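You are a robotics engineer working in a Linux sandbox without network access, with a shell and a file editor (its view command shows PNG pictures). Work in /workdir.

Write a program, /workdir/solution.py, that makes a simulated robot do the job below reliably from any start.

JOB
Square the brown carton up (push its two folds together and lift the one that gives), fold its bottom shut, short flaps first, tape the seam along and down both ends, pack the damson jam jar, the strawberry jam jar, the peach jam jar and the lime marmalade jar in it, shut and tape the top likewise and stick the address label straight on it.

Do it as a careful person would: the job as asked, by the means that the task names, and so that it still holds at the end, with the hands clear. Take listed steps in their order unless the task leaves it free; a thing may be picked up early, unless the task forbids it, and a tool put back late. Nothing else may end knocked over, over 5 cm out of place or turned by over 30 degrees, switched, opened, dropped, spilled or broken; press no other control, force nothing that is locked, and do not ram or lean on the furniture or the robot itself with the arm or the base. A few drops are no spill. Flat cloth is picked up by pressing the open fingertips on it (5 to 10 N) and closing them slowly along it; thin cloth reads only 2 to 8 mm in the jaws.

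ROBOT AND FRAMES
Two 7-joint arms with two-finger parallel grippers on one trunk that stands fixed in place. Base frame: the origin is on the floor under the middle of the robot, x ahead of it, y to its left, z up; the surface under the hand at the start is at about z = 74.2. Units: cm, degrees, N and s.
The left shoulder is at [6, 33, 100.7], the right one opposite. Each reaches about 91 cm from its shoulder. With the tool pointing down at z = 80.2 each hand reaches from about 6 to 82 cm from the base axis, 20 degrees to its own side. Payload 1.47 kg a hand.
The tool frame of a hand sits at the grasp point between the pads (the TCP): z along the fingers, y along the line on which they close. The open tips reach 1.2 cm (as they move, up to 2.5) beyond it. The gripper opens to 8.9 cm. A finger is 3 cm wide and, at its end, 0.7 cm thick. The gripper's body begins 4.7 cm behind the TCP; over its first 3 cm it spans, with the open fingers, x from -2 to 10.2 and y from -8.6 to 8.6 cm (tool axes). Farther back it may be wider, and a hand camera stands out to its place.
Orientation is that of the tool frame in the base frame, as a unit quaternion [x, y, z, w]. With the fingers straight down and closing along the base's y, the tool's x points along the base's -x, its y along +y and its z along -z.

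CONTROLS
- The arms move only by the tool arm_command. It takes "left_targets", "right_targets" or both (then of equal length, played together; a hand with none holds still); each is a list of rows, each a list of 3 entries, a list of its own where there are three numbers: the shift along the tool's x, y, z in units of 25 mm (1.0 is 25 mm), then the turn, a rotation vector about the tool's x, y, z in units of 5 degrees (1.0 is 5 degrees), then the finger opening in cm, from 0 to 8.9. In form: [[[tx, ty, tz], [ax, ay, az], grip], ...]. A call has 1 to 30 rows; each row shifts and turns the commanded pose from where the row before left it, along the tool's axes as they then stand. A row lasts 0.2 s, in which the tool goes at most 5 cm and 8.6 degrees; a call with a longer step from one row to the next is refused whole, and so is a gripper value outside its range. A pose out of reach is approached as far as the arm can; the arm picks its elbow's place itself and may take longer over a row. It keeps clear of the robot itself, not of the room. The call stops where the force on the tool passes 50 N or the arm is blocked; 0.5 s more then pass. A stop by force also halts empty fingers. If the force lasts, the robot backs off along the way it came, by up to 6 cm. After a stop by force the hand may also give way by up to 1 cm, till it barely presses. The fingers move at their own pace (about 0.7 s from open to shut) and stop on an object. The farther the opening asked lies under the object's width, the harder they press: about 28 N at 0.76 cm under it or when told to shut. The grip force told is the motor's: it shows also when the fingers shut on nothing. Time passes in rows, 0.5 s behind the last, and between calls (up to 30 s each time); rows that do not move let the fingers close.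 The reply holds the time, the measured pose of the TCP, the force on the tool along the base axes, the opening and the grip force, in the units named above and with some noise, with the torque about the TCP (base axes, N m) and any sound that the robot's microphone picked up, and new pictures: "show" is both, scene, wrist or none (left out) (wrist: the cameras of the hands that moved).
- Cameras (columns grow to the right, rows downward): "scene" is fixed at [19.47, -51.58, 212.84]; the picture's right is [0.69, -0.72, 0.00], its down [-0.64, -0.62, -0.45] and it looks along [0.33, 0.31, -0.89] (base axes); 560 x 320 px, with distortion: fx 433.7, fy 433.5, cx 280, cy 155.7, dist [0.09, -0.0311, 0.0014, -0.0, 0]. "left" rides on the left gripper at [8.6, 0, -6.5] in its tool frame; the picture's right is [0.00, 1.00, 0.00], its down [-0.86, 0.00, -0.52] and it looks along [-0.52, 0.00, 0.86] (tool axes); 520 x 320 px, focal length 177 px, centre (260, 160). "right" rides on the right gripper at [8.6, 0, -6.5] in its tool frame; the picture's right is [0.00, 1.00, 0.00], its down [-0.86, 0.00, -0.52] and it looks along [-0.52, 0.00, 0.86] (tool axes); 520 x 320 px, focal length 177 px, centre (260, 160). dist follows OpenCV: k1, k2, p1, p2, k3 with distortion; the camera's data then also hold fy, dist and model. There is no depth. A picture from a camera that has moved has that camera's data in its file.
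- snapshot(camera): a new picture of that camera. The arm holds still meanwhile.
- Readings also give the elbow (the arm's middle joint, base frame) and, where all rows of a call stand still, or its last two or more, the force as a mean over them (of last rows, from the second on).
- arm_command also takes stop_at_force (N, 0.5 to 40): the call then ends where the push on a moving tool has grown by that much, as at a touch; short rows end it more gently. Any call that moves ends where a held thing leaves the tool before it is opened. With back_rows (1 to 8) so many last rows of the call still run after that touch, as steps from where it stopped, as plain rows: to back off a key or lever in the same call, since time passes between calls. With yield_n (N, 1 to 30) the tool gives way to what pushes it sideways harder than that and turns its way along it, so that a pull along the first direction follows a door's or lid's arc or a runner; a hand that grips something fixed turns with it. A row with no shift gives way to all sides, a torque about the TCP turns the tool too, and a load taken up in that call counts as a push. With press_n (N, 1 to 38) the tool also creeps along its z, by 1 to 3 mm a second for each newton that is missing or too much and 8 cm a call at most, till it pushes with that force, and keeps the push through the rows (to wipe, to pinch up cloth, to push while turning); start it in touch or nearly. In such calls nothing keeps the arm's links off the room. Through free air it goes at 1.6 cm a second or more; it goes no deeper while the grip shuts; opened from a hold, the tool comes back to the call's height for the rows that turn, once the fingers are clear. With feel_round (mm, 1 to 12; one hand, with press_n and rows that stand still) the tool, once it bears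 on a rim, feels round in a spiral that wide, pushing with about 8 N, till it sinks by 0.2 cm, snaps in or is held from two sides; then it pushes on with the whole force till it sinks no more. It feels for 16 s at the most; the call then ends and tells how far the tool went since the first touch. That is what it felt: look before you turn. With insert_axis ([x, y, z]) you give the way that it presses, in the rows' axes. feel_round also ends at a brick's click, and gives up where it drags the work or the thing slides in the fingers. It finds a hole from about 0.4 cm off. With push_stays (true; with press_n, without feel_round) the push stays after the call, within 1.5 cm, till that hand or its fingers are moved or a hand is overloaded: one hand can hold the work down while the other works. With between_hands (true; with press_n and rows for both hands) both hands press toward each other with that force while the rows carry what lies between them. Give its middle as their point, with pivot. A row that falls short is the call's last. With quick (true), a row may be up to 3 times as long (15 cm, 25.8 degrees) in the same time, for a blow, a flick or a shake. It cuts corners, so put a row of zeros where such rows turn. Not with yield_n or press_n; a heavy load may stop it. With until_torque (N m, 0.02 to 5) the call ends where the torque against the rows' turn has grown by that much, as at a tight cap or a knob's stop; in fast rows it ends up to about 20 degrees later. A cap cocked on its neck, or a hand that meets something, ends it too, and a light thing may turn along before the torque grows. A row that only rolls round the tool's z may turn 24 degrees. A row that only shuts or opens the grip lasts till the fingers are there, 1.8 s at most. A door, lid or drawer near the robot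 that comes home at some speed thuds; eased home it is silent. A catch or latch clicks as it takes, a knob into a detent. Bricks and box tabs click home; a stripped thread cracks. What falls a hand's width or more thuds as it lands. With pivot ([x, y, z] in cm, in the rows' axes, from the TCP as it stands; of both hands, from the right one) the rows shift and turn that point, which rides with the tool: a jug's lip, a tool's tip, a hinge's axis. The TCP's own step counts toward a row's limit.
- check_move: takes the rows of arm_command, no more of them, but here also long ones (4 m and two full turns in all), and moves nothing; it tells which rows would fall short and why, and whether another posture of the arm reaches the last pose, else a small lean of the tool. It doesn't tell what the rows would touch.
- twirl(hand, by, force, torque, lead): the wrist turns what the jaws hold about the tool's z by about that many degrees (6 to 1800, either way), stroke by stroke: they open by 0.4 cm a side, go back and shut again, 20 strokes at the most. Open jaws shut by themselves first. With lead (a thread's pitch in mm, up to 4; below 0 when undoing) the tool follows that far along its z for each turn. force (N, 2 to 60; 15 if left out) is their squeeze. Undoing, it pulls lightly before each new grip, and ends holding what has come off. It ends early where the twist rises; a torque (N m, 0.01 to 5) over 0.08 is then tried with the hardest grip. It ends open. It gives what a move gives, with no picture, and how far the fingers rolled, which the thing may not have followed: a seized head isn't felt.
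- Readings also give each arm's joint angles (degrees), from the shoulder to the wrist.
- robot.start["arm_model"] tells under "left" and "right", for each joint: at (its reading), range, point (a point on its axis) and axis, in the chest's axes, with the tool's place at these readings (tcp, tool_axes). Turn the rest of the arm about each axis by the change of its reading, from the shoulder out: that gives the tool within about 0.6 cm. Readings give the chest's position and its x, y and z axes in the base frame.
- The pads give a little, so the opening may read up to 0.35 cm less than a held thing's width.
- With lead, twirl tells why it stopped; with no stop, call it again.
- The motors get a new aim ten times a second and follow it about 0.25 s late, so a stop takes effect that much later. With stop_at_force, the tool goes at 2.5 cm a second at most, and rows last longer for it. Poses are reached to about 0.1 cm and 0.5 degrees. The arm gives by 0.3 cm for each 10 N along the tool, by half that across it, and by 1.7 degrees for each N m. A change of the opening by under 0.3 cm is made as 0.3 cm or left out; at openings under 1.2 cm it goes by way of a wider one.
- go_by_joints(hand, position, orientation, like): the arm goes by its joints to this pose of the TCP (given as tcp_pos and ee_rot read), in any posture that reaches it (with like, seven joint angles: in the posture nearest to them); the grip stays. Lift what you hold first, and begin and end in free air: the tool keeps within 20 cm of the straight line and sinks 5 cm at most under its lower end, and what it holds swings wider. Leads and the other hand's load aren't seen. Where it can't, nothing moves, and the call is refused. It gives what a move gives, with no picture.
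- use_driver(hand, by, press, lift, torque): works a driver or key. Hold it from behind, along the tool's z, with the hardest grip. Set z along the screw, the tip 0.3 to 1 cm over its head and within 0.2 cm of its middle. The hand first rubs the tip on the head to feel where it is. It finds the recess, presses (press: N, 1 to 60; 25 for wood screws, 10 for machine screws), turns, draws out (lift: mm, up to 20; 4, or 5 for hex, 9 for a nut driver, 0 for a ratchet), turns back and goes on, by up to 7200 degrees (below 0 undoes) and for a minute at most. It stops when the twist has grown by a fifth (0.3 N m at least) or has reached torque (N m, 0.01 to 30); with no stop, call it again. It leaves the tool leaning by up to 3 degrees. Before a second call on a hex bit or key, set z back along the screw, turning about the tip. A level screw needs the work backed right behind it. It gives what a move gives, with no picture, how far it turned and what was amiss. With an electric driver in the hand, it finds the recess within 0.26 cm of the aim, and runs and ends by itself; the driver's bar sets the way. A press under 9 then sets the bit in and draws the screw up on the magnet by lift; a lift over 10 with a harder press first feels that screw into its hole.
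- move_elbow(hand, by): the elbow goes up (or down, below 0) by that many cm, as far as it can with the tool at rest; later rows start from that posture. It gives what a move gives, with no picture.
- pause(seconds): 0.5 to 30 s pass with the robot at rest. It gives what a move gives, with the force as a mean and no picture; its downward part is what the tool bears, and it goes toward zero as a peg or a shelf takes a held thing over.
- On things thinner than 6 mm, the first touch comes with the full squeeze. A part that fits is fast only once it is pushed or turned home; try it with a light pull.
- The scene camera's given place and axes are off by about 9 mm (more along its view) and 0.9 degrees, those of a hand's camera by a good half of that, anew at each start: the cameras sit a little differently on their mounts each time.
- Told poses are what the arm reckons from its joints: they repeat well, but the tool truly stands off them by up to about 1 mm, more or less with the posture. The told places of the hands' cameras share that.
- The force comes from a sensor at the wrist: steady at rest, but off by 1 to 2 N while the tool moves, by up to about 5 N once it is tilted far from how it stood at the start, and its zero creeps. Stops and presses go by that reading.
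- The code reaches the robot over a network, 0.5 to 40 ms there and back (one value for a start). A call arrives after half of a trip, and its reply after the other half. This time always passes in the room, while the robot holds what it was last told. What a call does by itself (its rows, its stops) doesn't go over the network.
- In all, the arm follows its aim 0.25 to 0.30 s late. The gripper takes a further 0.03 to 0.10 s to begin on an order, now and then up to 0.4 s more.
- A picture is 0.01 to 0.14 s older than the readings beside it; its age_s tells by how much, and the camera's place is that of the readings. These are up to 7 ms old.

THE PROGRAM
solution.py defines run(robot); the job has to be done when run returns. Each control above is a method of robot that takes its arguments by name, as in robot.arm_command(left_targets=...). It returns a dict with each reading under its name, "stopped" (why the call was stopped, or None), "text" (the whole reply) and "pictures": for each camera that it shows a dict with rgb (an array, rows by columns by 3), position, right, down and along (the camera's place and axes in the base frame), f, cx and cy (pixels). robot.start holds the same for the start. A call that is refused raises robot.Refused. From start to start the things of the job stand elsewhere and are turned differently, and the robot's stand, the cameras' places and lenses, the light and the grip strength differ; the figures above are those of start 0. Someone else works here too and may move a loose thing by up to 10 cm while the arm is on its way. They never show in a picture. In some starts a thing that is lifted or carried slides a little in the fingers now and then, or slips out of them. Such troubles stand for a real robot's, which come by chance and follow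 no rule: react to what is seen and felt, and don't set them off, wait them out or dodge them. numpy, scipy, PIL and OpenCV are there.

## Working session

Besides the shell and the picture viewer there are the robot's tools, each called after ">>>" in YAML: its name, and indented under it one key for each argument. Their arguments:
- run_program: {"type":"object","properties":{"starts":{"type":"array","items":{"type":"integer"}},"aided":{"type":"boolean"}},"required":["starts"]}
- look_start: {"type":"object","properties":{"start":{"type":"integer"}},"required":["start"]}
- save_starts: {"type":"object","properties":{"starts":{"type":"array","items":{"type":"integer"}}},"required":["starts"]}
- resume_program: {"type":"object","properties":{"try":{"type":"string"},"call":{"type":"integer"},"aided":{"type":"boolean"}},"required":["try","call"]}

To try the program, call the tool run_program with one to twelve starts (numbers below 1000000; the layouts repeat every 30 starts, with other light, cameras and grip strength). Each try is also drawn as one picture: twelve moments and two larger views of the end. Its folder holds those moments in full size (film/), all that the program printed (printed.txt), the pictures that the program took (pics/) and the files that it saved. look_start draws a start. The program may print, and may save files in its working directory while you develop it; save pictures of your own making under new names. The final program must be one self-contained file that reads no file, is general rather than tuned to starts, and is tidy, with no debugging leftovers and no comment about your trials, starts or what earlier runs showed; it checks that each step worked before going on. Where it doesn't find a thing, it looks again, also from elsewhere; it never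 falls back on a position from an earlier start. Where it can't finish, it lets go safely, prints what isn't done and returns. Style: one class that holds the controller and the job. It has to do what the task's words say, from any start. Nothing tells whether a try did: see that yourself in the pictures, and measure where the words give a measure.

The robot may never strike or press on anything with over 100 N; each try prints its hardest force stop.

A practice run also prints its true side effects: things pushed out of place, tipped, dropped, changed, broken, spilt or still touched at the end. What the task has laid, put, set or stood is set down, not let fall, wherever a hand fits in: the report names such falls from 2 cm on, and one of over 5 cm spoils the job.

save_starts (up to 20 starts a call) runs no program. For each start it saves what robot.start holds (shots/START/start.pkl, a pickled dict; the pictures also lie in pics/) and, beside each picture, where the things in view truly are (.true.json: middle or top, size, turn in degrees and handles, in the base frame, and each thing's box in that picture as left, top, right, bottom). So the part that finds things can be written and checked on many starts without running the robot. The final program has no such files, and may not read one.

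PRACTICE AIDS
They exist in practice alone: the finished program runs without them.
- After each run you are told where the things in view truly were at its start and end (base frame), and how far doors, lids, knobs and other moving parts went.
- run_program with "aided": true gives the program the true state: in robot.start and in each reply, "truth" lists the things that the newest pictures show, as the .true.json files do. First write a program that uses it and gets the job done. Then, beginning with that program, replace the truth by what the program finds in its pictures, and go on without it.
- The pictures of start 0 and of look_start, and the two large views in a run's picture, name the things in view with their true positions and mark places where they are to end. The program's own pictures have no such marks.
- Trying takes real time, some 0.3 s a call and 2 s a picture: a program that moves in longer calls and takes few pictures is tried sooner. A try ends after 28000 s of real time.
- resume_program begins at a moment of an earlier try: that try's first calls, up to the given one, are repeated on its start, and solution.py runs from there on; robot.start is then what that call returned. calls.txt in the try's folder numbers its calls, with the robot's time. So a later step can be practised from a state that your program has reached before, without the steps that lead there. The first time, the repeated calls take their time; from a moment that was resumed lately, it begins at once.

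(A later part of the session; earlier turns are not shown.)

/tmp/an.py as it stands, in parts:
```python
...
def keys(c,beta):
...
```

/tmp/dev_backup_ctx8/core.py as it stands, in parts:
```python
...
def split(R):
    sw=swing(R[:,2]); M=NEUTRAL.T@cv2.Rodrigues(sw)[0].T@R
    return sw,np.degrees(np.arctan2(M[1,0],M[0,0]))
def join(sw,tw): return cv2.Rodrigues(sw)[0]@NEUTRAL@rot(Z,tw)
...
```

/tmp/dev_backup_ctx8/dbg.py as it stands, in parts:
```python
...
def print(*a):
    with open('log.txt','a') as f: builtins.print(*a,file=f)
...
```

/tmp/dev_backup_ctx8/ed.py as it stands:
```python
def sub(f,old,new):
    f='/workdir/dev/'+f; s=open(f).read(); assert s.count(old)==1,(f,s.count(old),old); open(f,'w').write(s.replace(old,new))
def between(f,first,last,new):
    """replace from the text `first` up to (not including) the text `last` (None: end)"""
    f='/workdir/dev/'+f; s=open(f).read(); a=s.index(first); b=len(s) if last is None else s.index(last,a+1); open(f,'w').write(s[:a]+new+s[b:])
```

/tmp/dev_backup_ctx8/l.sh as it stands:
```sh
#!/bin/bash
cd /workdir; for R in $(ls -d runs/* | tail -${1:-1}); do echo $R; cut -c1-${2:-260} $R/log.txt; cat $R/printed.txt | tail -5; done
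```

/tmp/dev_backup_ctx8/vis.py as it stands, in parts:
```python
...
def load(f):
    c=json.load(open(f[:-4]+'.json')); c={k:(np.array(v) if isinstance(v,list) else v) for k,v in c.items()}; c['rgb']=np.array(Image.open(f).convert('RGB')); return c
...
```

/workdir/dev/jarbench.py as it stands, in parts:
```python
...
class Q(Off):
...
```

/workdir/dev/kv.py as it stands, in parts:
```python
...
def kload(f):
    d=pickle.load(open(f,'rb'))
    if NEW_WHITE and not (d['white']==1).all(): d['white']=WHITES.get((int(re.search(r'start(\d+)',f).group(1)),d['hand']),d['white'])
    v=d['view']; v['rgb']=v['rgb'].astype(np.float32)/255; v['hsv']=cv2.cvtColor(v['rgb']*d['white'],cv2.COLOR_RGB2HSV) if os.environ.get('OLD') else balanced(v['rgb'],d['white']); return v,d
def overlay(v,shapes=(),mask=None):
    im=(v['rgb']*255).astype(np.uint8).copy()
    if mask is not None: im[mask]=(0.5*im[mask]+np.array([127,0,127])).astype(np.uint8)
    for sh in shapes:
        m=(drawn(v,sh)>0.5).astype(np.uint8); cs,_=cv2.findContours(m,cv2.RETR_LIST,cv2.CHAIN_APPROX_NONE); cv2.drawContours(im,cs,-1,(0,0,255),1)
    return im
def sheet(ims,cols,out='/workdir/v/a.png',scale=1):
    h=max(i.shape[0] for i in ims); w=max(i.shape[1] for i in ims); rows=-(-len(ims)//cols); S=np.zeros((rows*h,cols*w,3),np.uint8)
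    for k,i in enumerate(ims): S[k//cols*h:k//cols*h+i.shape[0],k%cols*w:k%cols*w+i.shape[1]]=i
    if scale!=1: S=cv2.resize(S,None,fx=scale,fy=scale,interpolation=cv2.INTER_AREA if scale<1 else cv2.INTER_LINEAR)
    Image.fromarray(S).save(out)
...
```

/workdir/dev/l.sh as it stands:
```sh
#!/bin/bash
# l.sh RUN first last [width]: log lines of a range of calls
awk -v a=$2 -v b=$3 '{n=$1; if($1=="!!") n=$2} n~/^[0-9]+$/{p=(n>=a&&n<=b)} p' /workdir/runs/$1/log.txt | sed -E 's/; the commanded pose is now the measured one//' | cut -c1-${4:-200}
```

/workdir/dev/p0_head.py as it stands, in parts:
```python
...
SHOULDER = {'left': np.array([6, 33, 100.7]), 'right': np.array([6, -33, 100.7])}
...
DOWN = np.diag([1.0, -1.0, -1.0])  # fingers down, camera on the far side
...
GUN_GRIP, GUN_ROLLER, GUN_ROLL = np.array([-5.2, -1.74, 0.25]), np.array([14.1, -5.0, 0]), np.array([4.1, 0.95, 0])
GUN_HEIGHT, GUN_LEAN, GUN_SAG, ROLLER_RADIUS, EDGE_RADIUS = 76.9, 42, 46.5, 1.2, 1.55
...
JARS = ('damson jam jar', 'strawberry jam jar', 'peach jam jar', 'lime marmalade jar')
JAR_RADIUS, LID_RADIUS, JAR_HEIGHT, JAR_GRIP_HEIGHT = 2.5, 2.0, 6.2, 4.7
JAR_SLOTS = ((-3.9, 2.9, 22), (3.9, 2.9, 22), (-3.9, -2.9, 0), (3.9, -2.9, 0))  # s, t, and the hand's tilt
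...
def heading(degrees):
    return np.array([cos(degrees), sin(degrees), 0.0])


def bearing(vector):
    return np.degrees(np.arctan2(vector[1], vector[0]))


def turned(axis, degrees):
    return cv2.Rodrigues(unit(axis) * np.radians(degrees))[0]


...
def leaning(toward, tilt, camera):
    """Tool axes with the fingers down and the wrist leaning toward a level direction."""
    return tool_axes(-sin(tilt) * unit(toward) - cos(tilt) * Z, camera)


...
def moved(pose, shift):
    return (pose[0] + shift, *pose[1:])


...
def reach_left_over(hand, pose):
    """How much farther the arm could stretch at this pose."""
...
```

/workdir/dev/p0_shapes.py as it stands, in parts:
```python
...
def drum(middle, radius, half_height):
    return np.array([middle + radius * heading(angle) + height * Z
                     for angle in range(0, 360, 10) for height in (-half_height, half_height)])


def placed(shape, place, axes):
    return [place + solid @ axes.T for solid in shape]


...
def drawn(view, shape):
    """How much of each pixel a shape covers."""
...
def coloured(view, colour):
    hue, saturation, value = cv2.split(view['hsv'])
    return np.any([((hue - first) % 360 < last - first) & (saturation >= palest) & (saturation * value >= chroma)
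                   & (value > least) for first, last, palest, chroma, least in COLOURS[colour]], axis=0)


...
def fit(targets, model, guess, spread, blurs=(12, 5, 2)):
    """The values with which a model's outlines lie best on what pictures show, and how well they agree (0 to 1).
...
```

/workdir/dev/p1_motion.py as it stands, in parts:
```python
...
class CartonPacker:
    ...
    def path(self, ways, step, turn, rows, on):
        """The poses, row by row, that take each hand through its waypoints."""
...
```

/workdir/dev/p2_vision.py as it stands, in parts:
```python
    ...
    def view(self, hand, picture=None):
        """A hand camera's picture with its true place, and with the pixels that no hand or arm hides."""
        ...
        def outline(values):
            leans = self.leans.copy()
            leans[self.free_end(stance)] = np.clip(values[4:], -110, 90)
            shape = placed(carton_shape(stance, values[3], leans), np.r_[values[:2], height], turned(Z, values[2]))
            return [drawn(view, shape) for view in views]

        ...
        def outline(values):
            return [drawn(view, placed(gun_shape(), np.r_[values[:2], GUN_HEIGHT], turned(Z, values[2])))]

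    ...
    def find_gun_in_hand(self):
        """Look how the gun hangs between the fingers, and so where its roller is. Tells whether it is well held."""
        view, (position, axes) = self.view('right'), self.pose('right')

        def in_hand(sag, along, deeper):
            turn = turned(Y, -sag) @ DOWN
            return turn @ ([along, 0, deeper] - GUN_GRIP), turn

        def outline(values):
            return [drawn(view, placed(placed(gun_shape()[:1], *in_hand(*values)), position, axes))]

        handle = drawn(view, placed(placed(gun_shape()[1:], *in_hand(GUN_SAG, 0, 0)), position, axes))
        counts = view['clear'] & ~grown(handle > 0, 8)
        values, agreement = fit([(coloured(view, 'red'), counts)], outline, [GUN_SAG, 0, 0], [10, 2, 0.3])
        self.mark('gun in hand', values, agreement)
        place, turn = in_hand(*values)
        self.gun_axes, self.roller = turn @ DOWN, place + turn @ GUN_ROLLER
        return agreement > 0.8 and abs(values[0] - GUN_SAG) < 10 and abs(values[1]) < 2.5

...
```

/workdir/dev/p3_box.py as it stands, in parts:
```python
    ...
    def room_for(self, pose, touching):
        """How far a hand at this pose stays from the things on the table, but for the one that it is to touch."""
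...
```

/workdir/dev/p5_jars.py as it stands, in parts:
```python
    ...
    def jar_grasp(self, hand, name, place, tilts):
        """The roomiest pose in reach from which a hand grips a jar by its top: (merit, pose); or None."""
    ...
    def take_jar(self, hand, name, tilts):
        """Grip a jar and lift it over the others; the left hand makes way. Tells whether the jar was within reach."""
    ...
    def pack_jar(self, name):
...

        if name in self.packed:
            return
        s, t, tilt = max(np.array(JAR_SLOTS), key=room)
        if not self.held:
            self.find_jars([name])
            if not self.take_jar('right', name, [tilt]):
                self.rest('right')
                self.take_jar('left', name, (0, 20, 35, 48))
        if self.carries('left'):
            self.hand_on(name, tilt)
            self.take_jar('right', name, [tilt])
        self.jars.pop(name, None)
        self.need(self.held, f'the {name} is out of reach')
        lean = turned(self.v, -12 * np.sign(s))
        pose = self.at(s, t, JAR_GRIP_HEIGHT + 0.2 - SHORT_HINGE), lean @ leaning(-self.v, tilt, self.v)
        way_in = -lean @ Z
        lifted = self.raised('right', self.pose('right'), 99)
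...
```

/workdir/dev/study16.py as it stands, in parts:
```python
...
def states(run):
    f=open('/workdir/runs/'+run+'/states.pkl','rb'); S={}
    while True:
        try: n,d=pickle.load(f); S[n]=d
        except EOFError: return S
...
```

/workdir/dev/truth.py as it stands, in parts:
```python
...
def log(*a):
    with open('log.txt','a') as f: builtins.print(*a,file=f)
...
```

```bash
cd /workdir; ls runs/090_start262 | grep k1[0-9][0-9]; cat > /tmp/a.py <<'E'
exec(open('/workdir/dev/kv.py').read())
ims=[]
for f in ['k148_right.pkl','k173_right.pkl']:
    import os
    p='/workdir/runs/090_start262/'+f
    if not os.path.exists(p): print('no',p); continue
    v,d=kload(p); print(d.keys(), d['white'])
    ims+= [overlay(v), overlay(v,mask=coloured(v,'red'))]
sheet(ims,2,scale=1.3)
E
python3 /tmp/a.py; cat dev/gunbench.py
```

```text
k104_right.pkl
k108_left.pkl
k135_right.pkl
k139_right.pkl
k143_right.pkl
k148_right.pkl
k158_right.pkl
k160_right.pkl
k164_right.pkl
k168_right.pkl
k173_right.pkl
k183_right.pkl
k185_right.pkl
k189_right.pkl
k193_right.pkl
k198_right.pkl
dict_keys(['view', 'white', 'truth', 'hand', 'pose', 'box', 'gun', 'mat']) [0.9  1.   1.12]
dict_keys(['view', 'white', 'truth', 'hand', 'pose', 'box', 'gun', 'mat']) [0.9  1.   1.12]
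exec(open('/workdir/dev/jarbench.py').read().split("if __name__")[0])
from multiprocessing import Pool
cv2.setNumThreads(1)
C=[]
for run in sorted(glob.glob('/workdir/runs/'+sys.argv[1])):
    if not os.path.exists(run+'/log.txt'): continue
    for l in open(run+'/log.txt'):
        if ' gun in hand [' in l:
            f=run+'/k%03d_right.pkl'%int(l.split()[0])
            if os.path.exists(f): C.append((f,np.array(l[l.index('[')+1:l.index(']')].split(),float),float(l.split()[-1])))
def one(c):
    v,d=kload(c[0]); o=Q(); o.view=lambda h:v; o.pose=lambda h:d['pose']; ok=o.find_gun_in_hand(); return ok,o.last
R=Pool().map(one,C); print(len(R),'agreement',np.percentile([r[1][1] for r in R],[0,2,10,50]))
for c,r in zip(C,R):
    if not r[0] or r[1][1]<0.92: print(c[0][14:],c[1],c[2],r)
```

View /workdir/v/a.png

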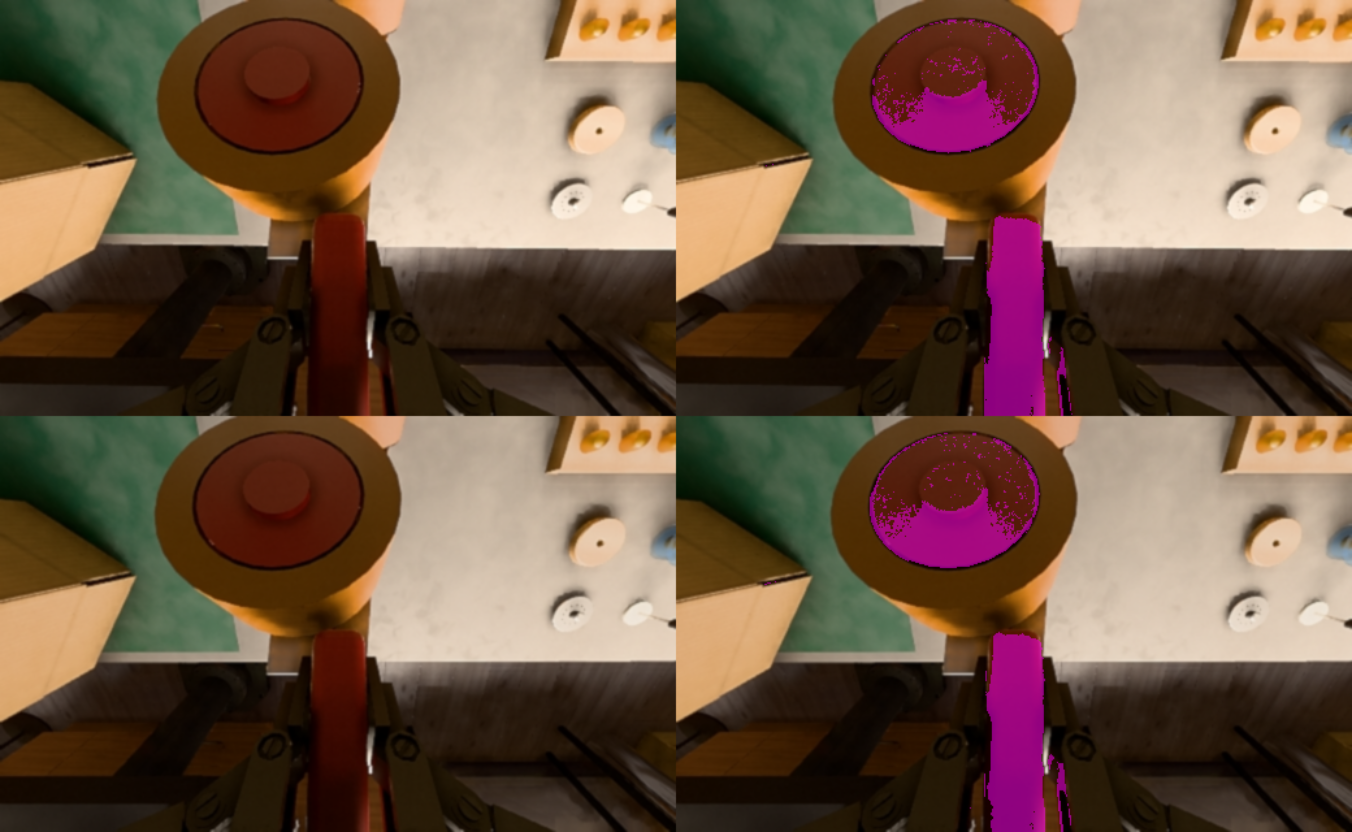

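```bash
cd /workdir; sed -n 1,30p dev/jarbench.py; cat > /tmp/a.py <<'E'
exec(open('/workdir/dev/jarbench.py').read().split("if __name__")[0])
from multiprocessing import Pool
cv2.setNumThreads(1)
C=[]
for run in sorted(glob.glob('/workdir/runs/0[6-9]*')):
    if not os.path.exists(run+'/log.txt'): continue
    n=0
    for l in open(run+'/log.txt'):
        if ' gun in hand [' in l:
            f=run+'/k%03d_right.pkl'%int(l.split()[0]); n+=1
            if os.path.exists(f) and n<=4: C.append((f,np.array(l[l.index('[')+1:l.index(']')].split(),float),float(l.split()[-1])))
def one(c):
    v,d=kload(c[0]); position,axes=d['pose']
    turn = turned(Y, -GUN_SAG) @ DOWN; ih=(turn @ (- GUN_GRIP), turn)
    def dr(r): return drawn(v, placed(placed([drum(GUN_ROLL + 2.6 * Z, r, 0.05)], *ih), position, axes))>0.5
    h=(v['hsv'][...,0]+180)%360-180
    core=dr(2.8); ring=dr(5.0)&~dr(4.4)
    return np.percentile(h[core],[5,50,95]),np.percentile(h[ring],[10,50,90]),np.percentile(v['hsv'][...,1][core],[5,50]),np.median(v['hsv'][...,2][core])
R=Pool().map(one,C); print(len(R))
A=np.array([np.r_[r[0],r[1],r[2],r[3]] for r in R])
print(np.percentile(A,[0,1,10,50,90,99,100],axis=0))
for i in np.argsort(A[:,4]-A[:,2])[:12]: print(C[i][0][14:],A[i],C[i][1:])
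E
python3 /tmp/a.py
```

```text
exec(open('/workdir/dev/kv.py').read())
import os
class Q(Off):
    def mark(s,tag,*v): s.last=v
def cases(pattern):
    for run in sorted(glob.glob('/workdir/runs/'+pattern)):
        if not os.path.exists(run+'/states.pkl'): continue
        S={}
        with open(run+'/states.pkl','rb') as f:
            while True:
                try: n,s=pickle.load(f); S[n]=s
                except Exception: break
        lines=open(run+'/log.txt').read().split('\n'); ns={int(l.split()[0]) for l in lines if ' fit ' in l and 'jar' in l}
        for k in sorted(glob.glob(run+'/k*.pkl')):
            n=int(os.path.basename(k)[1:4])
            if n>20 and n in ns and n in S: yield k,S[n]
def setup(k,s):
    v,d=kload(k); o=Q(); o.__dict__.update(s); o.reading={}; return o,v,d
if __name__=='__main__':
    res=[]; W=len(sys.argv)>2
    for k,s in cases(sys.argv[1]):
        o,v,d=setup(k,s)
        for name in JARS:
            if name in o.packed: continue
            p=o.fit_jar(v,name); t=d['truth'].get(name); t=np.array(t['centre']) if t else None
            px=project(v,t) if t is not None else None
            inside=t is not None and 170<px[0]<350 and 60<px[1]<215
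            res.append((k[14:],name,p,t,inside,o.last[1]))
    pickle.dump(res,open('/tmp/jarres.pkl','wb'))
    err=np.array([np.linalg.norm((p-t)[:2]) for _,_,p,t,_,_ in res if p is not None and t is not None])
425
[[-136.34   -4.82   -0.65   12.7    24.26   25.92    0.01    0.31    0.3 ]
 [  -4.85   -2.96    1.24   22.12   26.39   29.41    0.32    0.39    0.35]
 [   0.42    1.7     4.05   29.14   31.48   33.05    0.51    0.54    0.46]
 [   4.42    5.51    6.83   32.76   34.93   36.      0.71    0.78    0.75]
 [   8.24    9.43   10.98   35.08   36.45   37.8     0.83    0.88    1.  ]
 [   9.97   12.84   29.56   43.52   44.54  136.11    0.88    0.92    1.  ]
 [  11.76   15.56  180.     59.59   60.    159.25    0.89    0.94    1.  ]]
071_start55/k134_right.pkl [-136.34    8.14  180.     27.28   33.09  159.25    0.01    0.67    0.53] (array([58.03,  0.67, -0.76]), 0.97)
088_start240/k172_right.pkl [  5.04   7.02 152.45  28.61  35.4  155.93   0.01   0.76   0.75] (array([57.7 ,  0.63, -0.67]), 0.98)
088_start240/k544_right.pkl [  5.17   6.96 148.02  28.13  35.45 156.01   0.01   0.77   0.71] (array([57.29,  0.62, -0.69]), 0.98)
075_start154/k436_right.pkl [ 4.35  4.91 35.69 32.37 35.45 36.42  0.7   0.74  1.  ] (array([51.07,  0.28, -0.38]), 0.98)
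085_start211/k134_right.pkl [ 1.31  1.86 28.6  29.29 31.18 41.22  0.5   0.53  0.91] (array([52.99,  0.53, -0.07]), 0.98)
060_start0/k400_right.pkl [ 2.74  3.53 29.87 32.09 33.33 60.    0.53  0.57  1.  ] (array([51.58,  0.66, -0.37]), 0.99)
090_start262/k223_right.pkl [11.76 15.56 17.16 33.51 35.94 36.95  0.71  0.82  0.35] (array([79.4 , -1.5 ,  2.74]), 0.74)
090_start262/k173_right.pkl [ 9.94 15.32 16.93 34.02 35.83 36.76  0.74  0.85  0.33] (array([79.65, -2.7 ,  3.35]), 0.76)
090_start262/k148_right.pkl [11.3  15.33 17.05 33.54 36.02 36.97  0.73  0.83  0.35] (array([80.65, -2.47,  3.21]), 0.75)
090_start265/k139_right.pkl [ 2.54  3.27 14.44 32.45 33.51 40.03  0.62  0.65  0.98] (array([51.49,  0.49, -0.36]), 0.98)
090_start262/k198_right.pkl [10.67 15.26 16.91 34.07 36.06 36.93  0.73  0.84  0.35] (array([80.16, -2.8 ,  3.34]), 0.78)
067_start46/k121_right.pkl [ 9.84 11.21 12.73 31.98 34.17 36.49  0.67  0.78  0.47] (array([48.17,  0.42,  0.13]), 0.98)
```

```bash
cd /workdir; cat > /tmp/e.py <<'E'
exec(open('/workdir/dev/ed.py').read())
sub('p2_vision.py',"""        values, agreement = fit([(coloured(view, 'red'), counts)], outline, [GUN_SAG, 0, 0], [10, 2, 0.3])
""","""        hue = (view['hsv'][..., 0] + 180) % 360 - 180
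        usual = np.clip(np.median(hue[outline([GUN_SAG + 3, 0, 0])[0] > 0]), 0, 18)
        core = coloured(view, 'red') | ((abs(hue - usual) < 9) & (view['hsv'][..., 1] > 0.45))
        values, agreement = fit([(core, counts)], outline, [GUN_SAG, 0, 0], [10, 2, 0.3])
""")
E
python3 /tmp/e.py; python3 dev/gunbench.py '0[6-9]*' | cut -c1-170 | awk '!/start262|start209/ || c++<6'; dev/l.sh 090_start257 255 422 170 | grep -v 'carton fit'
```

```text
514 agreement [0.94 0.96 0.97 0.98]
071_start55/k134_right.pkl [58.03  0.67 -0.76] 0.97 (np.False_, (array([58.01,  0.66, -0.76]), np.float64(0.9735801297263091)))
088_start240/k172_right.pkl [57.7   0.63 -0.67] 0.98 (np.False_, (array([57.77,  0.61, -0.65]), np.float64(0.9737646869467246)))
088_start240/k544_right.pkl [57.29  0.62 -0.69] 0.98 (np.False_, (array([57.17,  0.62, -0.71]), np.float64(0.9754059593252404)))
      true [52.8,-27.9,81.5] -88.9 wall 89.1
      true [52.8,-27.9,81.5] -88.9 wall 89.1
265 clamped L[-10.3,-1.7,1.4] F[-10.4,-0.3,1.2] w0.0 [0,79,60,119,-4,-65,-45] R[10.8,-1.9,1.3] F[9.9,0.8,-0.1] w0.0 [-118,84,70,142,-7,26,-86]
266 turned L[-10.6,1.5,8.4] F[-10.6,-0.4,-1.3] w0.0 [8,44,32,87,41,45,12] R[10.4,1.2,8.4] F[10.8,0.0,-1.2] w0.0 [-66,52,57,89,3,86,-3]
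268 down L[-10.5,1.3,1.9] F[-10.7,-0.7,3.2] w0.0 [9,51,32,86,41,41,6] R[10.6,1.3,1.9] F[10.5,-0.3,3.9] w0.0 [-64,57,52,90,1,80,-6]
      rw=89.1 lw=89.1 rt=-0.0 lt=0.0 rbo=89.7 lbo=89.7 ft=0.2 fbo=90.1 baw=90.9 | bc[-0.1,7.1,-0.3] rw[10.2,0.0,-0.3] lw[-10.2,-0.1,-0.3] baw[0.1,-7.3,-0.3] -90.0
      true [52.8,-27.9,78.9] -89.2 wall 89.1
      true [52.8,-27.9,78.9] -89.2 wall 89.1
277 DONE turning it over L[-64.2,-13.5,30.3] F[0.1,-0.4,-0.5] w0.0 [-7,-29,1,119,0,90,-6] R[-0.1,-6.7,31.0] F[-0.4,0.6,0.3] w8.9 [0,-29,7,125,1,66,5]
279 pinched L[-64.2,-13.5,30.3] F[0.1,-0.2,-0.5] w0.0 [-7,-29,1,119,0,90,-6] R[-0.1,-7.3,7.5] F[0.3,-0.1,0.0] w0.4 [-16,-8,23,138,4,49,93]
      true [62.1,-21.0,78.9] -42.4 wall 89.1
287 pinched L[-4.0,7.2,9.5] F[-0.4,-0.2,-0.9] w0.4 [28,35,16,104,33,-10,-40] R[-0.1,-4.2,9.6] F[0.2,0.2,0.2] w0.0 [-17,12,26,113,0,48,140]
288 splayed L[-4.0,11.0,6.8] F[0.4,-3.7,0.3] w0.4 [-22,72,67,93,37,15,-46] R[0.1,-11.6,7.6] F[-0.6,2.7,4.2] w0.0 [-21,4,23,127,5,43,129]
      bat=-59.9 ft=-62.5 baw=90.9 lt=0.0 rt=-0.0 lw=89.1 babo=89.9 fbo=90.0 | bc[-0.0,6.3,-0.3] baw[0.0,-8.0,-0.3] lw[-10.2,-0.8,-0.3] -42.0
      flaps left top flap=0.0 back top flap=-33.6 front top flap=-27.2 right top flap=-0.0 left bottom flap=89.7 back bottom flap=90.0
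      true [62.2,-21.0,78.9] -42.2 wall 89.1
303 DONE opening it wide L[-56.4,26.1,31.5] F[-0.6,-0.3,-0.2] w8.8 [-7,-29,1,119,0,90,-6] R[-5.2,-4.4,30.9] F[0.0,0.4,0.5] w8.9 [-9,-9,23,107,0,64,14]
305 fit damson jam jar [58.04  3.34] 0.9
305 fit strawberry jam jar None 0
305 fit peach jam jar [53.6  14.17] 0.93
305 fit lime marmalade jar None 0
308 jar gripped L[-56.3,26.0,31.5] F[-0.2,-0.3,-0.3] w8.8 [-7,-29,1,119,0,90,-6] R[-19.2,16.2,-2.6] F[-0.0,0.6,0.1] w5.0 [14,37,22,105,-48,23,51]
310 over carton L[-56.3,26.0,31.5] F[-0.4,-0.3,-0.1] w8.8 [-7,-29,1,119,0,90,-6] R[-0.4,3.8,17.1] F[0.1,0.6,-1.8] w5.0 [-35,24,49,97,5,55,-38]
311 jar down L[-56.3,26.0,31.5] F[-0.3,-0.4,-0.1] w8.8 [-7,-29,1,119,0,90,-6] R[-4.3,3.7,-1.5] F[0.5,0.7,-0.4] w5.0 [-28,36,42,114,-1,27,-38]
      lbo=89.7 fbo=90.0 lw=89.1 babo=90.0 lt=0.0 ft=-27.2 baw=90.9 rbo=89.7 bat=-33.6 | bc[-0.2,7.4,-0.3] djj[-4.1,2.8,-0.9] lw[-10.3,0.2,-0.3] baw[0.0,-6.9,-0.3] -42.0
      true [61.9,-20.8,78.9] -42.6 wall 89.1
318 lid damson jam jar [-4.4  2.6] 0.74
318 DONE packing the damson jam jar L[-55.8,26.1,31.5] F[-0.2,-0.6,-0.3] w8.8 [-7,-29,1,119,0,90,-6] R[-4.6,-4.7,31.0] F[0.4,-0.0,-0.3] w8.9 [-40,-13,49,106,8,65,7]
320 fit strawberry jam jar [48.82  4.52] 0.9
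320 fit peach jam jar [53.71 14.19] 0.89
320 fit lime marmalade jar None 0
323 jar gripped L[-55.8,26.1,31.5] F[-0.4,-0.4,-0.3] w8.8 [-7,-29,1,119,0,90,-6] R[-26.5,10.8,-2.6] F[0.4,0.2,0.1] w5.0 [6,30,31,121,-52,14,39]
325 over carton L[-55.8,26.1,31.5] F[-0.8,-0.7,-0.5] w8.8 [-7,-29,1,119,0,90,-6] R[0.5,3.8,17.2] F[0.0,0.7,-1.5] w5.0 [-39,13,55,113,-14,34,-27]
326 jar down L[-55.8,26.1,31.5] F[-0.7,-0.6,-0.2] w8.8 [-7,-29,1,119,0,90,-6] R[4.3,3.7,-1.4] F[0.3,0.4,0.3] w5.0 [-20,35,29,113,-38,13,-13]
      rbo=89.7 fbo=90.0 rw=89.1 rt=-0.2 ft=-27.2 baw=90.9 lbo=89.7 bat=-33.5 lw=89.1 lt=-0.8 | bc[0.1,7.4,-0.3] djj[-4.3,2.8,-1.2] sjj[4.2,2.9,-0.9] rw[10.3,0.1,-0.3] baw
      true [62.2,-20.9,78.9] -42.4 wall 89.1
333 lid damson jam jar [-4.4  2.6] 0.75
333 lid strawberry jam jar [4.6 2.8] 0.86
333 DONE packing the strawberry jam jar L[-56.1,26.3,31.5] F[-0.5,-0.8,-0.4] w8.8 [-7,-29,1,119,0,90,-6] R[-5.4,-4.7,31.0] F[0.1,0.3,0.3] w8.9 [-43,-15,51,107,10,65,6]
336 fit peach jam jar [53.6  13.93] 0.9
336 fit lime marmalade jar None 0
339 jar gripped L[-62.2,33.0,31.4] F[-0.4,-0.6,-0.1] w8.8 [-10,-25,-7,116,-3,89,-17] R[-29.7,20.3,-2.7] F[0.1,-0.0,0.0] w5.0 [16,62,49,68,-46,68,21]
341 over carton L[-62.2,33.0,31.4] F[-0.2,-0.3,-0.3] w8.8 [-10,-25,-7,116,-3,89,-17] R[0.5,-2.7,17.0] F[-0.2,0.4,-1.4] w5.0 [-44,23,69,101,-35,67,-13]
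342 jar down L[-62.2,33.0,31.4] F[-0.7,-0.7,-0.2] w8.8 [-10,-25,-7,116,-3,89,-17] R[4.4,-2.9,-1.5] F[-0.0,0.8,0.1] w5.0 [-33,40,49,106,-55,49,-2]
      baw=90.9 rbo=89.7 rw=89.1 fbo=90.0 rt=-1.5 bat=-33.5 lbo=89.7 ft=-27.2 lw=89.1 lt=-0.8 | bc[-0.1,7.2,-0.3] djj[-4.4,2.6,-1.2] sjj[4.7,2.8,-1.2] pjj[4.3,-2.7,-0.9] b
      true [62.3,-21.1,78.9] -41.8 wall 89.1
349 lid damson jam jar [-4.4  2.6] 0.74
349 lid peach jam jar [ 5.  -2.8] 0.81
349 lid strawberry jam jar [4.6 2.8] 0.86
349 DONE packing the peach jam jar L[-56.3,26.4,31.5] F[-0.6,-0.5,-0.1] w8.8 [-7,-29,1,119,0,90,-6] R[-5.2,-4.5,31.0] F[0.4,0.2,0.1] w8.9 [-56,-20,61,106,17,66,0]
352 fit lime marmalade jar [68.75 15.97] 0.92
355 TROUBLE the fingers missed the lime marmalade jar L[-19.0,31.6,-2.8] F[-0.7,-0.5,-0.6] w0.0 [5,40,8,96,18,32,-64] R[-2.3,-22.0,33.6] F[0.1,-0.4,0.2] w8.9 [-5,-13,0,10
      true [62.3,-21.1,78.9] -41.8 wall 89.1
363 lid damson jam jar [-4.4  2.6] 0.74
363 lid peach jam jar [ 5.  -2.6] 0.81
363 lid strawberry jam jar [4.6 2.8] 0.86
365 fit lime marmalade jar None 0
369 fit lime marmalade jar [76.74 15.98] 0.96
372 TROUBLE the lime marmalade jar is out of reach L[-56.2,26.4,31.5] F[-0.5,-0.6,-0.3] w8.9 [-7,-29,1,119,1,90,-6] R[-2.2,-22.0,33.6] F[-0.1,-0.3,-0.1] w8.9 [-5,-13,0,10
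      true [62.3,-21.1,78.9] -41.8 wall 89.1
378 lid damson jam jar [-4.4  2.6] 0.75
378 lid peach jam jar [ 5.  -2.6] 0.8
378 lid strawberry jam jar [4.6 2.8] 0.87
380 fit lime marmalade jar None 0
384 fit lime marmalade jar [76.7  15.99] 0.92
387 TROUBLE the lime marmalade jar is out of reach L[-56.0,26.8,31.5] F[-0.2,-1.0,-0.3] w8.9 [-8,-29,2,119,1,90,-6] R[-2.4,-22.0,33.7] F[-0.1,-0.2,0.2] w8.9 [-5,-13,0,102
      true [62.3,-21.1,78.9] -41.8 wall 89.1
393 lid damson jam jar [-4.4  2.6] 0.73
393 lid peach jam jar [ 5.  -2.6] 0.79
393 lid strawberry jam jar [4.6 2.8] 0.85
395 fit lime marmalade jar None 0
399 fit lime marmalade jar [76.69 16.01] 0.93
402 TROUBLE the lime marmalade jar is out of reach L[-55.9,26.7,31.5] F[-0.5,-0.7,-0.5] w8.9 [-8,-29,2,118,0,90,-6] R[-2.4,-22.0,33.6] F[0.2,-0.2,0.2] w8.9 [-5,-13,0,102,
      true [62.3,-21.1,78.9] -41.8 wall 89.1
408 lid damson jam jar [-4.4  2.6] 0.75
408 lid peach jam jar [ 5.  -2.8] 0.81
408 lid strawberry jam jar [4.6 2.8] 0.86
410 fit lime marmalade jar None 0
414 fit lime marmalade jar [76.71 15.98] 0.93
417 TROUBLE the lime marmalade jar is out of reach L[-56.0,26.7,31.5] F[-0.5,-0.7,-0.1] w8.9 [-9,-29,2,118,1,90,-6] R[-2.4,-22.0,33.6] F[0.3,-0.2,0.4] w8.9 [-5,-13,0,102,
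      bat=-33.5 lt=-0.8 rt=-1.4 baw=90.9 ft=-27.2 lw=89.1 rw=89.1 babo=89.9 | bc[-0.1,7.2,-0.3] djj[-4.5,2.6,-1.2] sjj[4.7,2.9,-1.2] pjj[5.0,-2.8,-1.2] baw[0.0,-7.1,-0.3]
```

```bash
cd /workdir; cat > /tmp/a.py <<'E'
exec(open('/workdir/dev/jarbench.py').read().split("if __name__")[0])
run='/workdir/runs/090_start257'
S={}
with open(run+'/states.pkl','rb') as f:
    while True:
        try: n,s=pickle.load(f); S[n]=s
        except Exception: break
v,d=kload(run+'/k369_left.pkl') if os.path.exists(run+'/k369_left.pkl') else kload(run+'/k369_right.pkl')
o=Q(); o.__dict__.update(S[370]); print(o.mat,o.label,o.jars)
for k,t in d['truth'].items(): print(k,t.get('centre'),t.get('size'))
name=JARS[3]; place=o.jars.get(name,np.array([76.7,16,77.1]))
ahead=bearing(place-SHOULDER['left'])
for tilt in (0,20,35,48):
    row=[]
    for turn in range(-90,91,15):
        toward=heading(ahead+turn)
        pose = place + (JAR_GRIP_HEIGHT - JAR_HEIGHT / 2) * Z, leaning(-toward, tilt, toward), 7.2
        row.append('%4.1f/%4.1f'%(min(reach_left_over('left', pose), reach_left_over('left', moved(pose, 12 * Z))),o.room_for(pose,name)))
    print(tilt,' '.join(row))
ims=[overlay(v)]
for f in sorted(glob.glob(run+'/k3[56]*_left.pkl'))[:3]: ims.append(overlay(kload(f)[0]))
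sheet(ims,2,scale=1.3)
E
python3 /tmp/a.py
```

```text
[ 60.99 -27.96  74.2 ] (array([70.93,  2.97, 81.5 ]), np.float64(0.21227559117062617)) {'lime marmalade jar': array([76.74, 15.98, 77.1 ])}
brown carton [67.0, -15.7, 78.9] [20.0, 9.1, 0.4]
damson jam jar [60.7, -16.2, 78.0] [5.0, 5.0, 6.2]
inside None [18.8, 12.8]
strawberry jam jar [67.7, -22.1, 78.0] [5.0, 5.0, 6.2]
peach jam jar [64.2, -26.5, 78.0] [5.0, 5.0, 6.2]
lime marmalade jar [77.0, 16.1, 77.1] [5.0, 5.0, 6.2]
address label [71.0, 3.0, 81.5] [9.2, 11.4, 0.0]
left top flap [54.7, -14.3, 86.7] None
back top flap [56.2, -28.0, 86.5] None
front top flap [68.1, -14.5, 86.7] None
right top flap [69.9, -27.9, 86.7] None
back wall [57.6, -26.5, 78.9] None
left wall [54.7, -14.3, 78.9] None
right wall [69.9, -27.9, 78.9] None
left bottom flap [57.4, -16.6, 74.7] None
back bottom flap [59.9, -23.8, 74.4] None
0 -1.9/-5.9 -1.9/-5.7 -1.9/-5.8 -1.9/-6.9 -1.9/-8.2 -1.9/-8.9 -1.9/-8.7 -1.9/-8.1 -1.9/-8.8 -1.9/-8.8 -1.9/-8.0 -1.9/-6.6 -1.9/-5.9
20 -2.1/-6.3  0.2/-5.7  2.3/-5.4  4.2/-5.6  5.6/-6.4  6.5/-6.7  6.8/-6.3  6.5/-5.6  5.6/-6.4  4.2/-6.7  2.3/-6.3  0.2/-5.4 -2.1/-5.5
35 -2.5/-6.6  1.3/-5.6  4.9/-5.1  8.0/-4.3 10.3/-4.6 11.7/-4.5 12.2/-3.9 11.7/-3.1 10.3/-4.0  8.0/-4.5  4.9/-4.6  1.3/-4.2 -2.5/-5.2
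48 -3.1/-6.8  1.9/-5.6  6.4/-4.8 10.1/-3.5 12.7/-2.8 14.1/-2.3 14.4/-1.5 14.1/-1.0 12.7/-1.6 10.1/-2.4  6.4/-2.9  1.9/-3.7 -3.1/-5.0
```

View /workdir/v/a.png

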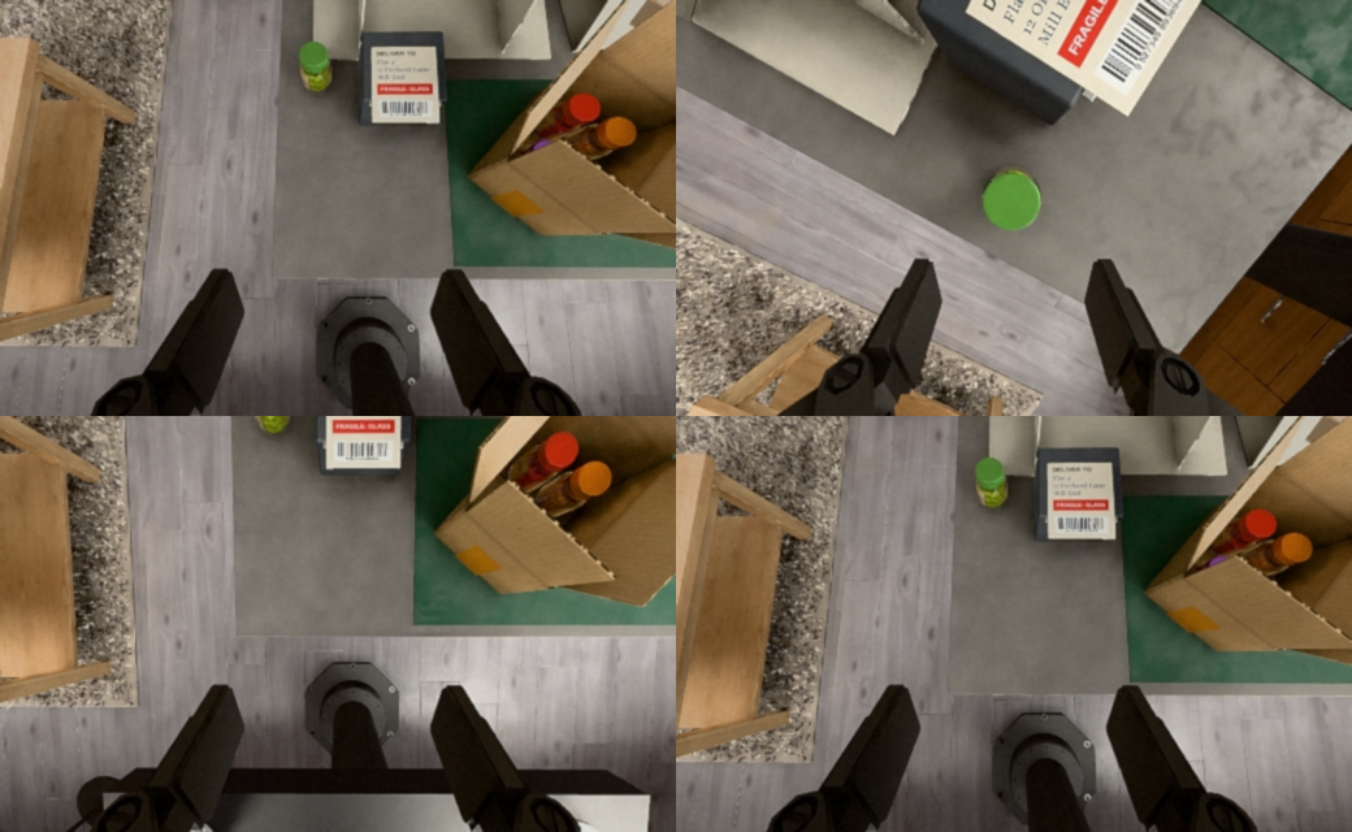

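```bash
cd /workdir; ls dev/*.py | tr '\n' ' '; ls shots/0 shots/0/pics; python3 -c "
import json
d=json.load(open('/workdir/shots/0/pics/000_scene.true.json'))
print(str(d)[:1500])"
```

```text
dev/cal.py dev/cardbench.py dev/cardfit.py dev/colours.py dev/core.py dev/dbg.py dev/dry.py dev/dryjob.py dev/ed.py dev/final.py dev/final_072.py dev/final_088.py dev/fitik.py dev/flap.py dev/goj.py dev/gun.py dev/gunbench.py dev/ikfit.py dev/ikscan.py dev/j.py dev/jarbench.py dev/jumps.py dev/kin.py dev/kv.py dev/lidbench.py dev/lidhsv.py dev/limits.py dev/mont.py dev/p0_head.py dev/p0_shapes.py dev/p1_motion.py dev/p2_vision.py dev/p3_box.py dev/p4_tape.py dev/p5_jars.py dev/p6_label.py dev/p7_run.py dev/refit.py dev/shots.py dev/sim.py dev/study.py dev/study10.py dev/study11.py dev/study12.py dev/study13.py dev/study14.py dev/study15.py dev/study16.py dev/study17.py dev/study18.py dev/study19.py dev/study2.py dev/study3.py dev/study4.py dev/study5.py dev/study6.py dev/study7.py dev/study8.py dev/study9.py dev/tapebench.py dev/truth.py dev/vis.py dev/wall.py dev/whitebench.py dev/whites.py dev/x1.py dev/x2.py dev/x3.py shots/0:
pics
start.pkl

shots/0/pics:
000_left.json
000_left.png
000_left.true.json
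000_right.json
000_right.png
000_right.true.json
000_scene.json
000_scene.png
000_scene.true.json
{'time_s': 0.0, 'things': [{'name': 'brown carton', 'centre': [60.0, -11.0, 74.4], 'size': [20.0, 9.1, 0.4], 'yaw': -90.0, 'tilt': 0, 'foot_top_z': [74.2, 74.5]}, {'name': 'damson jam jar', 'centre': [53.1, 16.0, 77.1], 'size': [5.0, 5.0, 6.2], 'yaw': -117.0, 'tilt': 0, 'foot_top_z': [74.0, 80.2], 'box': [198, 146, 207, 158]}, {'name': 'brown carton inside', 'top': [56.0, -11.0, 81.5], 'size': [18.8, 12.8], 'yaw': -90.0}, {'name': 'strawberry jam jar', 'centre': [47.0, 5.7, 77.2], 'size': [5.0, 5.0, 6.2], 'yaw': 133.0, 'tilt': 4, 'foot_top_z': [73.9, 80.5]}, {'name': 'peach jam jar', 'centre': [49.5, 25.4, 77.1], 'size': [5.0, 5.0, 6.2], 'yaw': 138.0, 'tilt': 0, 'foot_top_z': [74.0, 80.2], 'box': [173, 136, 189, 155]}, {'name': 'lime marmalade jar', 'centre': [63.3, 19.9, 77.1], 'size': [5.0, 5.0, 6.2], 'yaw': 174.0, 'tilt': 0, 'foot_top_z': [74.0, 80.2], 'box': [213, 121, 227, 136]}, {'name': 'address label', 'centre': [71.0, 13.0, 81.5], 'size': [9.2, 11.4, 0.0], 'yaw': -90.0, 'tilt': 0, 'foot_top_z': [81.4, 81.6], 'box': [227, 106, 268, 140]}, {'name': 'brown carton left bottom flap', 'centre': [52.3, -8.0, 75.0], 'handles': [[49.5, -10.2, 75.1]], 'moves': 'turns', 'axis': [0.0, -1.0, 0.03], 'pivot': [55.8, -8.0, 75.0], 'now': 0.0, 'shut_open': [90.0, 0.0], 'box': [250, 194, 273, 223]}, {'name': 'brown carton front bottom flap', 'centre': [51.9, -11.0, 74.4], 'handles': [[49.1, -7.8, 74.4]], 'moves': 'turns', 'axis': [0.0, 1.0, 0.0], 'pivot': [55.4, -11.0, 74.4], 'now': 0.
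```

```bash
cd /workdir; cat > dev/coverage.py <<'E'
exec(open('/workdir/dev/jarbench.py').read().split("if __name__")[0])
from multiprocessing import Pool
def states(run):
    S={}
    with open(run+'/states.pkl','rb') as f:
        while True:
            try: n,s=pickle.load(f); S[n]=s
            except Exception: break
    return S
runs={}
for run in sorted(glob.glob('/workdir/runs/0[7-9]*')):
    if os.path.exists(run+'/log.txt') and 'DONE opening it wide' in open(run+'/log.txt').read(): runs[int(re.search(r'start(\d+)',run).group(1))%30]=run
TL=eval(sys.argv[1])
def one(k):
    run=runs[k]; n=int([l for l in open(run+'/log.txt') if 'DONE opening it wide' in l][0].split()[0]); S=states(run)
    s=S[max(m for m in S if m<=n)]; o=Q(); o.__dict__.update(s); o.tried_grasps=[]; rng=np.random.default_rng(k); out=[]; jars0=dict(o.jars)
    if len(jars0)<4: return []
    for i,name in enumerate(JARS):
        for _ in range(25):
            o.jars={nm:jars0[nm] for nm in JARS[i:]}
            p=jars0[name]+rng.uniform(4,10)*heading(rng.uniform(0,360)); r=p-o.mat
            if r[0]<-15 or r[0]>16 or r[1]>50: continue
            if any(np.linalg.norm(p-q)<6 for nm,q in o.jars.items() if nm!=name): continue
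            f=abs((p-o.label[0]-2.6*heading(o.label[1]))@turned(Z,o.label[1]))[:2]
            if all(f<np.array([5.9,6])+3): continue
            if all(abs(np.array([o.u,o.v])@(p-o.middle))<[13.5,10.5]): continue
            o.jars[name]=p; tilt=JAR_SLOTS[i][2]
            g=o.jar_grasp('right',name,p,[tilt]); how='R'
            if g is None:
                g=o.jar_grasp('left',name,p,TL); how='L'
                if g is None: how='none'
                else:
                    held=np.degrees(np.arccos(-g[1][1][2,2])); del o.jars[name]; ok=False
                    for x, y in itertools.product(range(-12, 4, 3), range(13, 42, 3)):
                        place = o.mat + [x, y, JAR_HEIGHT / 2]
                        if all(np.linalg.norm(place - there) > 7.5 for there in o.jars.values()) and o.jar_grasp('left',name,place,[held]) and o.jar_grasp('right',name,place,[tilt]): ok=True; break
                    if not ok: how='nohand'
            out.append((k,name[:5],how,r[:2],None if g is None else (round(np.degrees(np.arccos(min(1,-g[1][1][2,2])))),round(o.room_for(g[1],name),1)),o.mat[:2]))
    return out
R=sum(Pool().map(one,sorted(runs)),[])
import collections
print(len(runs),collections.Counter(r[2] for r in R), collections.Counter(r[4][0] for r in R if r[2]=='L'), 'room<0:',sum(r[4][1]<0 for r in R if r[4]))
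for r in [r for r in R if r[2] in('none','nohand')][:25]: print(r)
E
time python3 dev/coverage.py '(0,20,35,48)' | head -14; python3 dev/coverage.py '(0,20,35,48,62)'
```

```text
30 Counter({'R': 957, 'L': 862, 'none': 13}) Counter({20: 374, 0: 308, 48: 103, 35: 77}) room<0: 71
(4, 'lime ', 'none', array([15.12, 42.99]), None, array([ 61.09, -17.94]))
(8, 'peach', 'none', array([15.92, 43.18]), None, array([ 61.09, -27.66]))
(17, 'damso', 'none', array([ 0.83, 22.52]), None, array([ 60.99, -27.96]))
(18, 'straw', 'none', array([ 0.06, 20.29]), None, array([ 65.92, -32.96]))
(20, 'straw', 'none', array([-5.76, 21.16]), None, array([ 70.98, -32.93]))
(21, 'peach', 'none', array([15.11, 40.25]), None, array([ 66.01, -17.86]))
(28, 'lime ', 'none', array([-4.37, 18.75]), None, array([ 70.87, -33.14]))
(28, 'lime ', 'none', array([-4.46, 18.53]), None, array([ 70.87, -33.14]))
(28, 'lime ', 'none', array([ 3.12, 16.72]), None, array([ 70.87, -33.14]))
(28, 'lime ', 'none', array([ 3.42, 17.08]), None, array([ 70.87, -33.14]))
(28, 'lime ', 'none', array([-2.52, 14.88]), None, array([ 70.87, -33.14]))
(28, 'lime ', 'none', array([-4.71, 17.06]), None, array([ 70.87, -33.14]))
(28, 'lime ', 'none', array([-2.57, 19.63]), None, array([ 70.87, -33.14]))
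30 Counter({'R': 957, 'L': 867, 'none': 8}) Counter({20: 374, 0: 307, 35: 76, 62: 56, 48: 54}) room<0: 66
(4, 'lime ', 'none', array([15.12, 42.99]), None, array([ 61.09, -17.94]))
(8, 'peach', 'none', array([15.92, 43.18]), None, array([ 61.09, -27.66]))
(17, 'damso', 'none', array([ 0.83, 22.52]), None, array([ 60.99, -27.96]))
(18, 'straw', 'none', array([ 0.06, 20.29]), None, array([ 65.92, -32.96]))
(21, 'peach', 'none', array([15.11, 40.25]), None, array([ 66.01, -17.86]))
(28, 'lime ', 'none', array([ 3.12, 16.72]), None, array([ 70.87, -33.14]))
(28, 'lime ', 'none', array([ 3.42, 17.08]), None, array([ 70.87, -33.14]))
(28, 'lime ', 'none', array([-2.52, 14.88]), None, array([ 70.87, -33.14]))
real	0m33.756s
user	0m59.320s
sys	0m0.159s
```

```bash
cd /workdir; cat > /tmp/e.py <<'E'
exec(open('/workdir/dev/ed.py').read())
sub('p5_jars.py',"""                self.take_jar('left', name, (0, 20, 35, 48))
""","""                if not self.take_jar('left', name, (0, 20, 35, 48)):
                    self.take_jar('left', name, (60,))
""")
E
python3 /tmp/e.py; cat dev/x2.py dev/r.sh; sed -i 's/\[[0-9]*:[0-9]*\]/[10:11]/' dev/x2.py; dev/r.sh 090_start257 363 dev/x2.py
```

```text
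def run(robot):
    b=resumed(robot); b.peek=('jar down',); b.tried_grasps=[]
    Dev.steps=lambda s: CartonPacker.steps(s)[7:11]
    b.do_job(); b.state()
#!/bin/bash
# r.sh try call xN.py : build for resume_program with the packer's state after that call
cd /workdir; python3 - "$1" "$2" > /tmp/state.py <<'P'
import pickle,sys,base64
f=open(f'/workdir/runs/{sys.argv[1]}/states.pkl','rb')
while True:
    n,d=pickle.load(f)
    if n==int(sys.argv[2]): break
print('STATE=%r'%base64.b64encode(pickle.dumps(d)))
P
dev/b.sh /tmp/state.py $3
```

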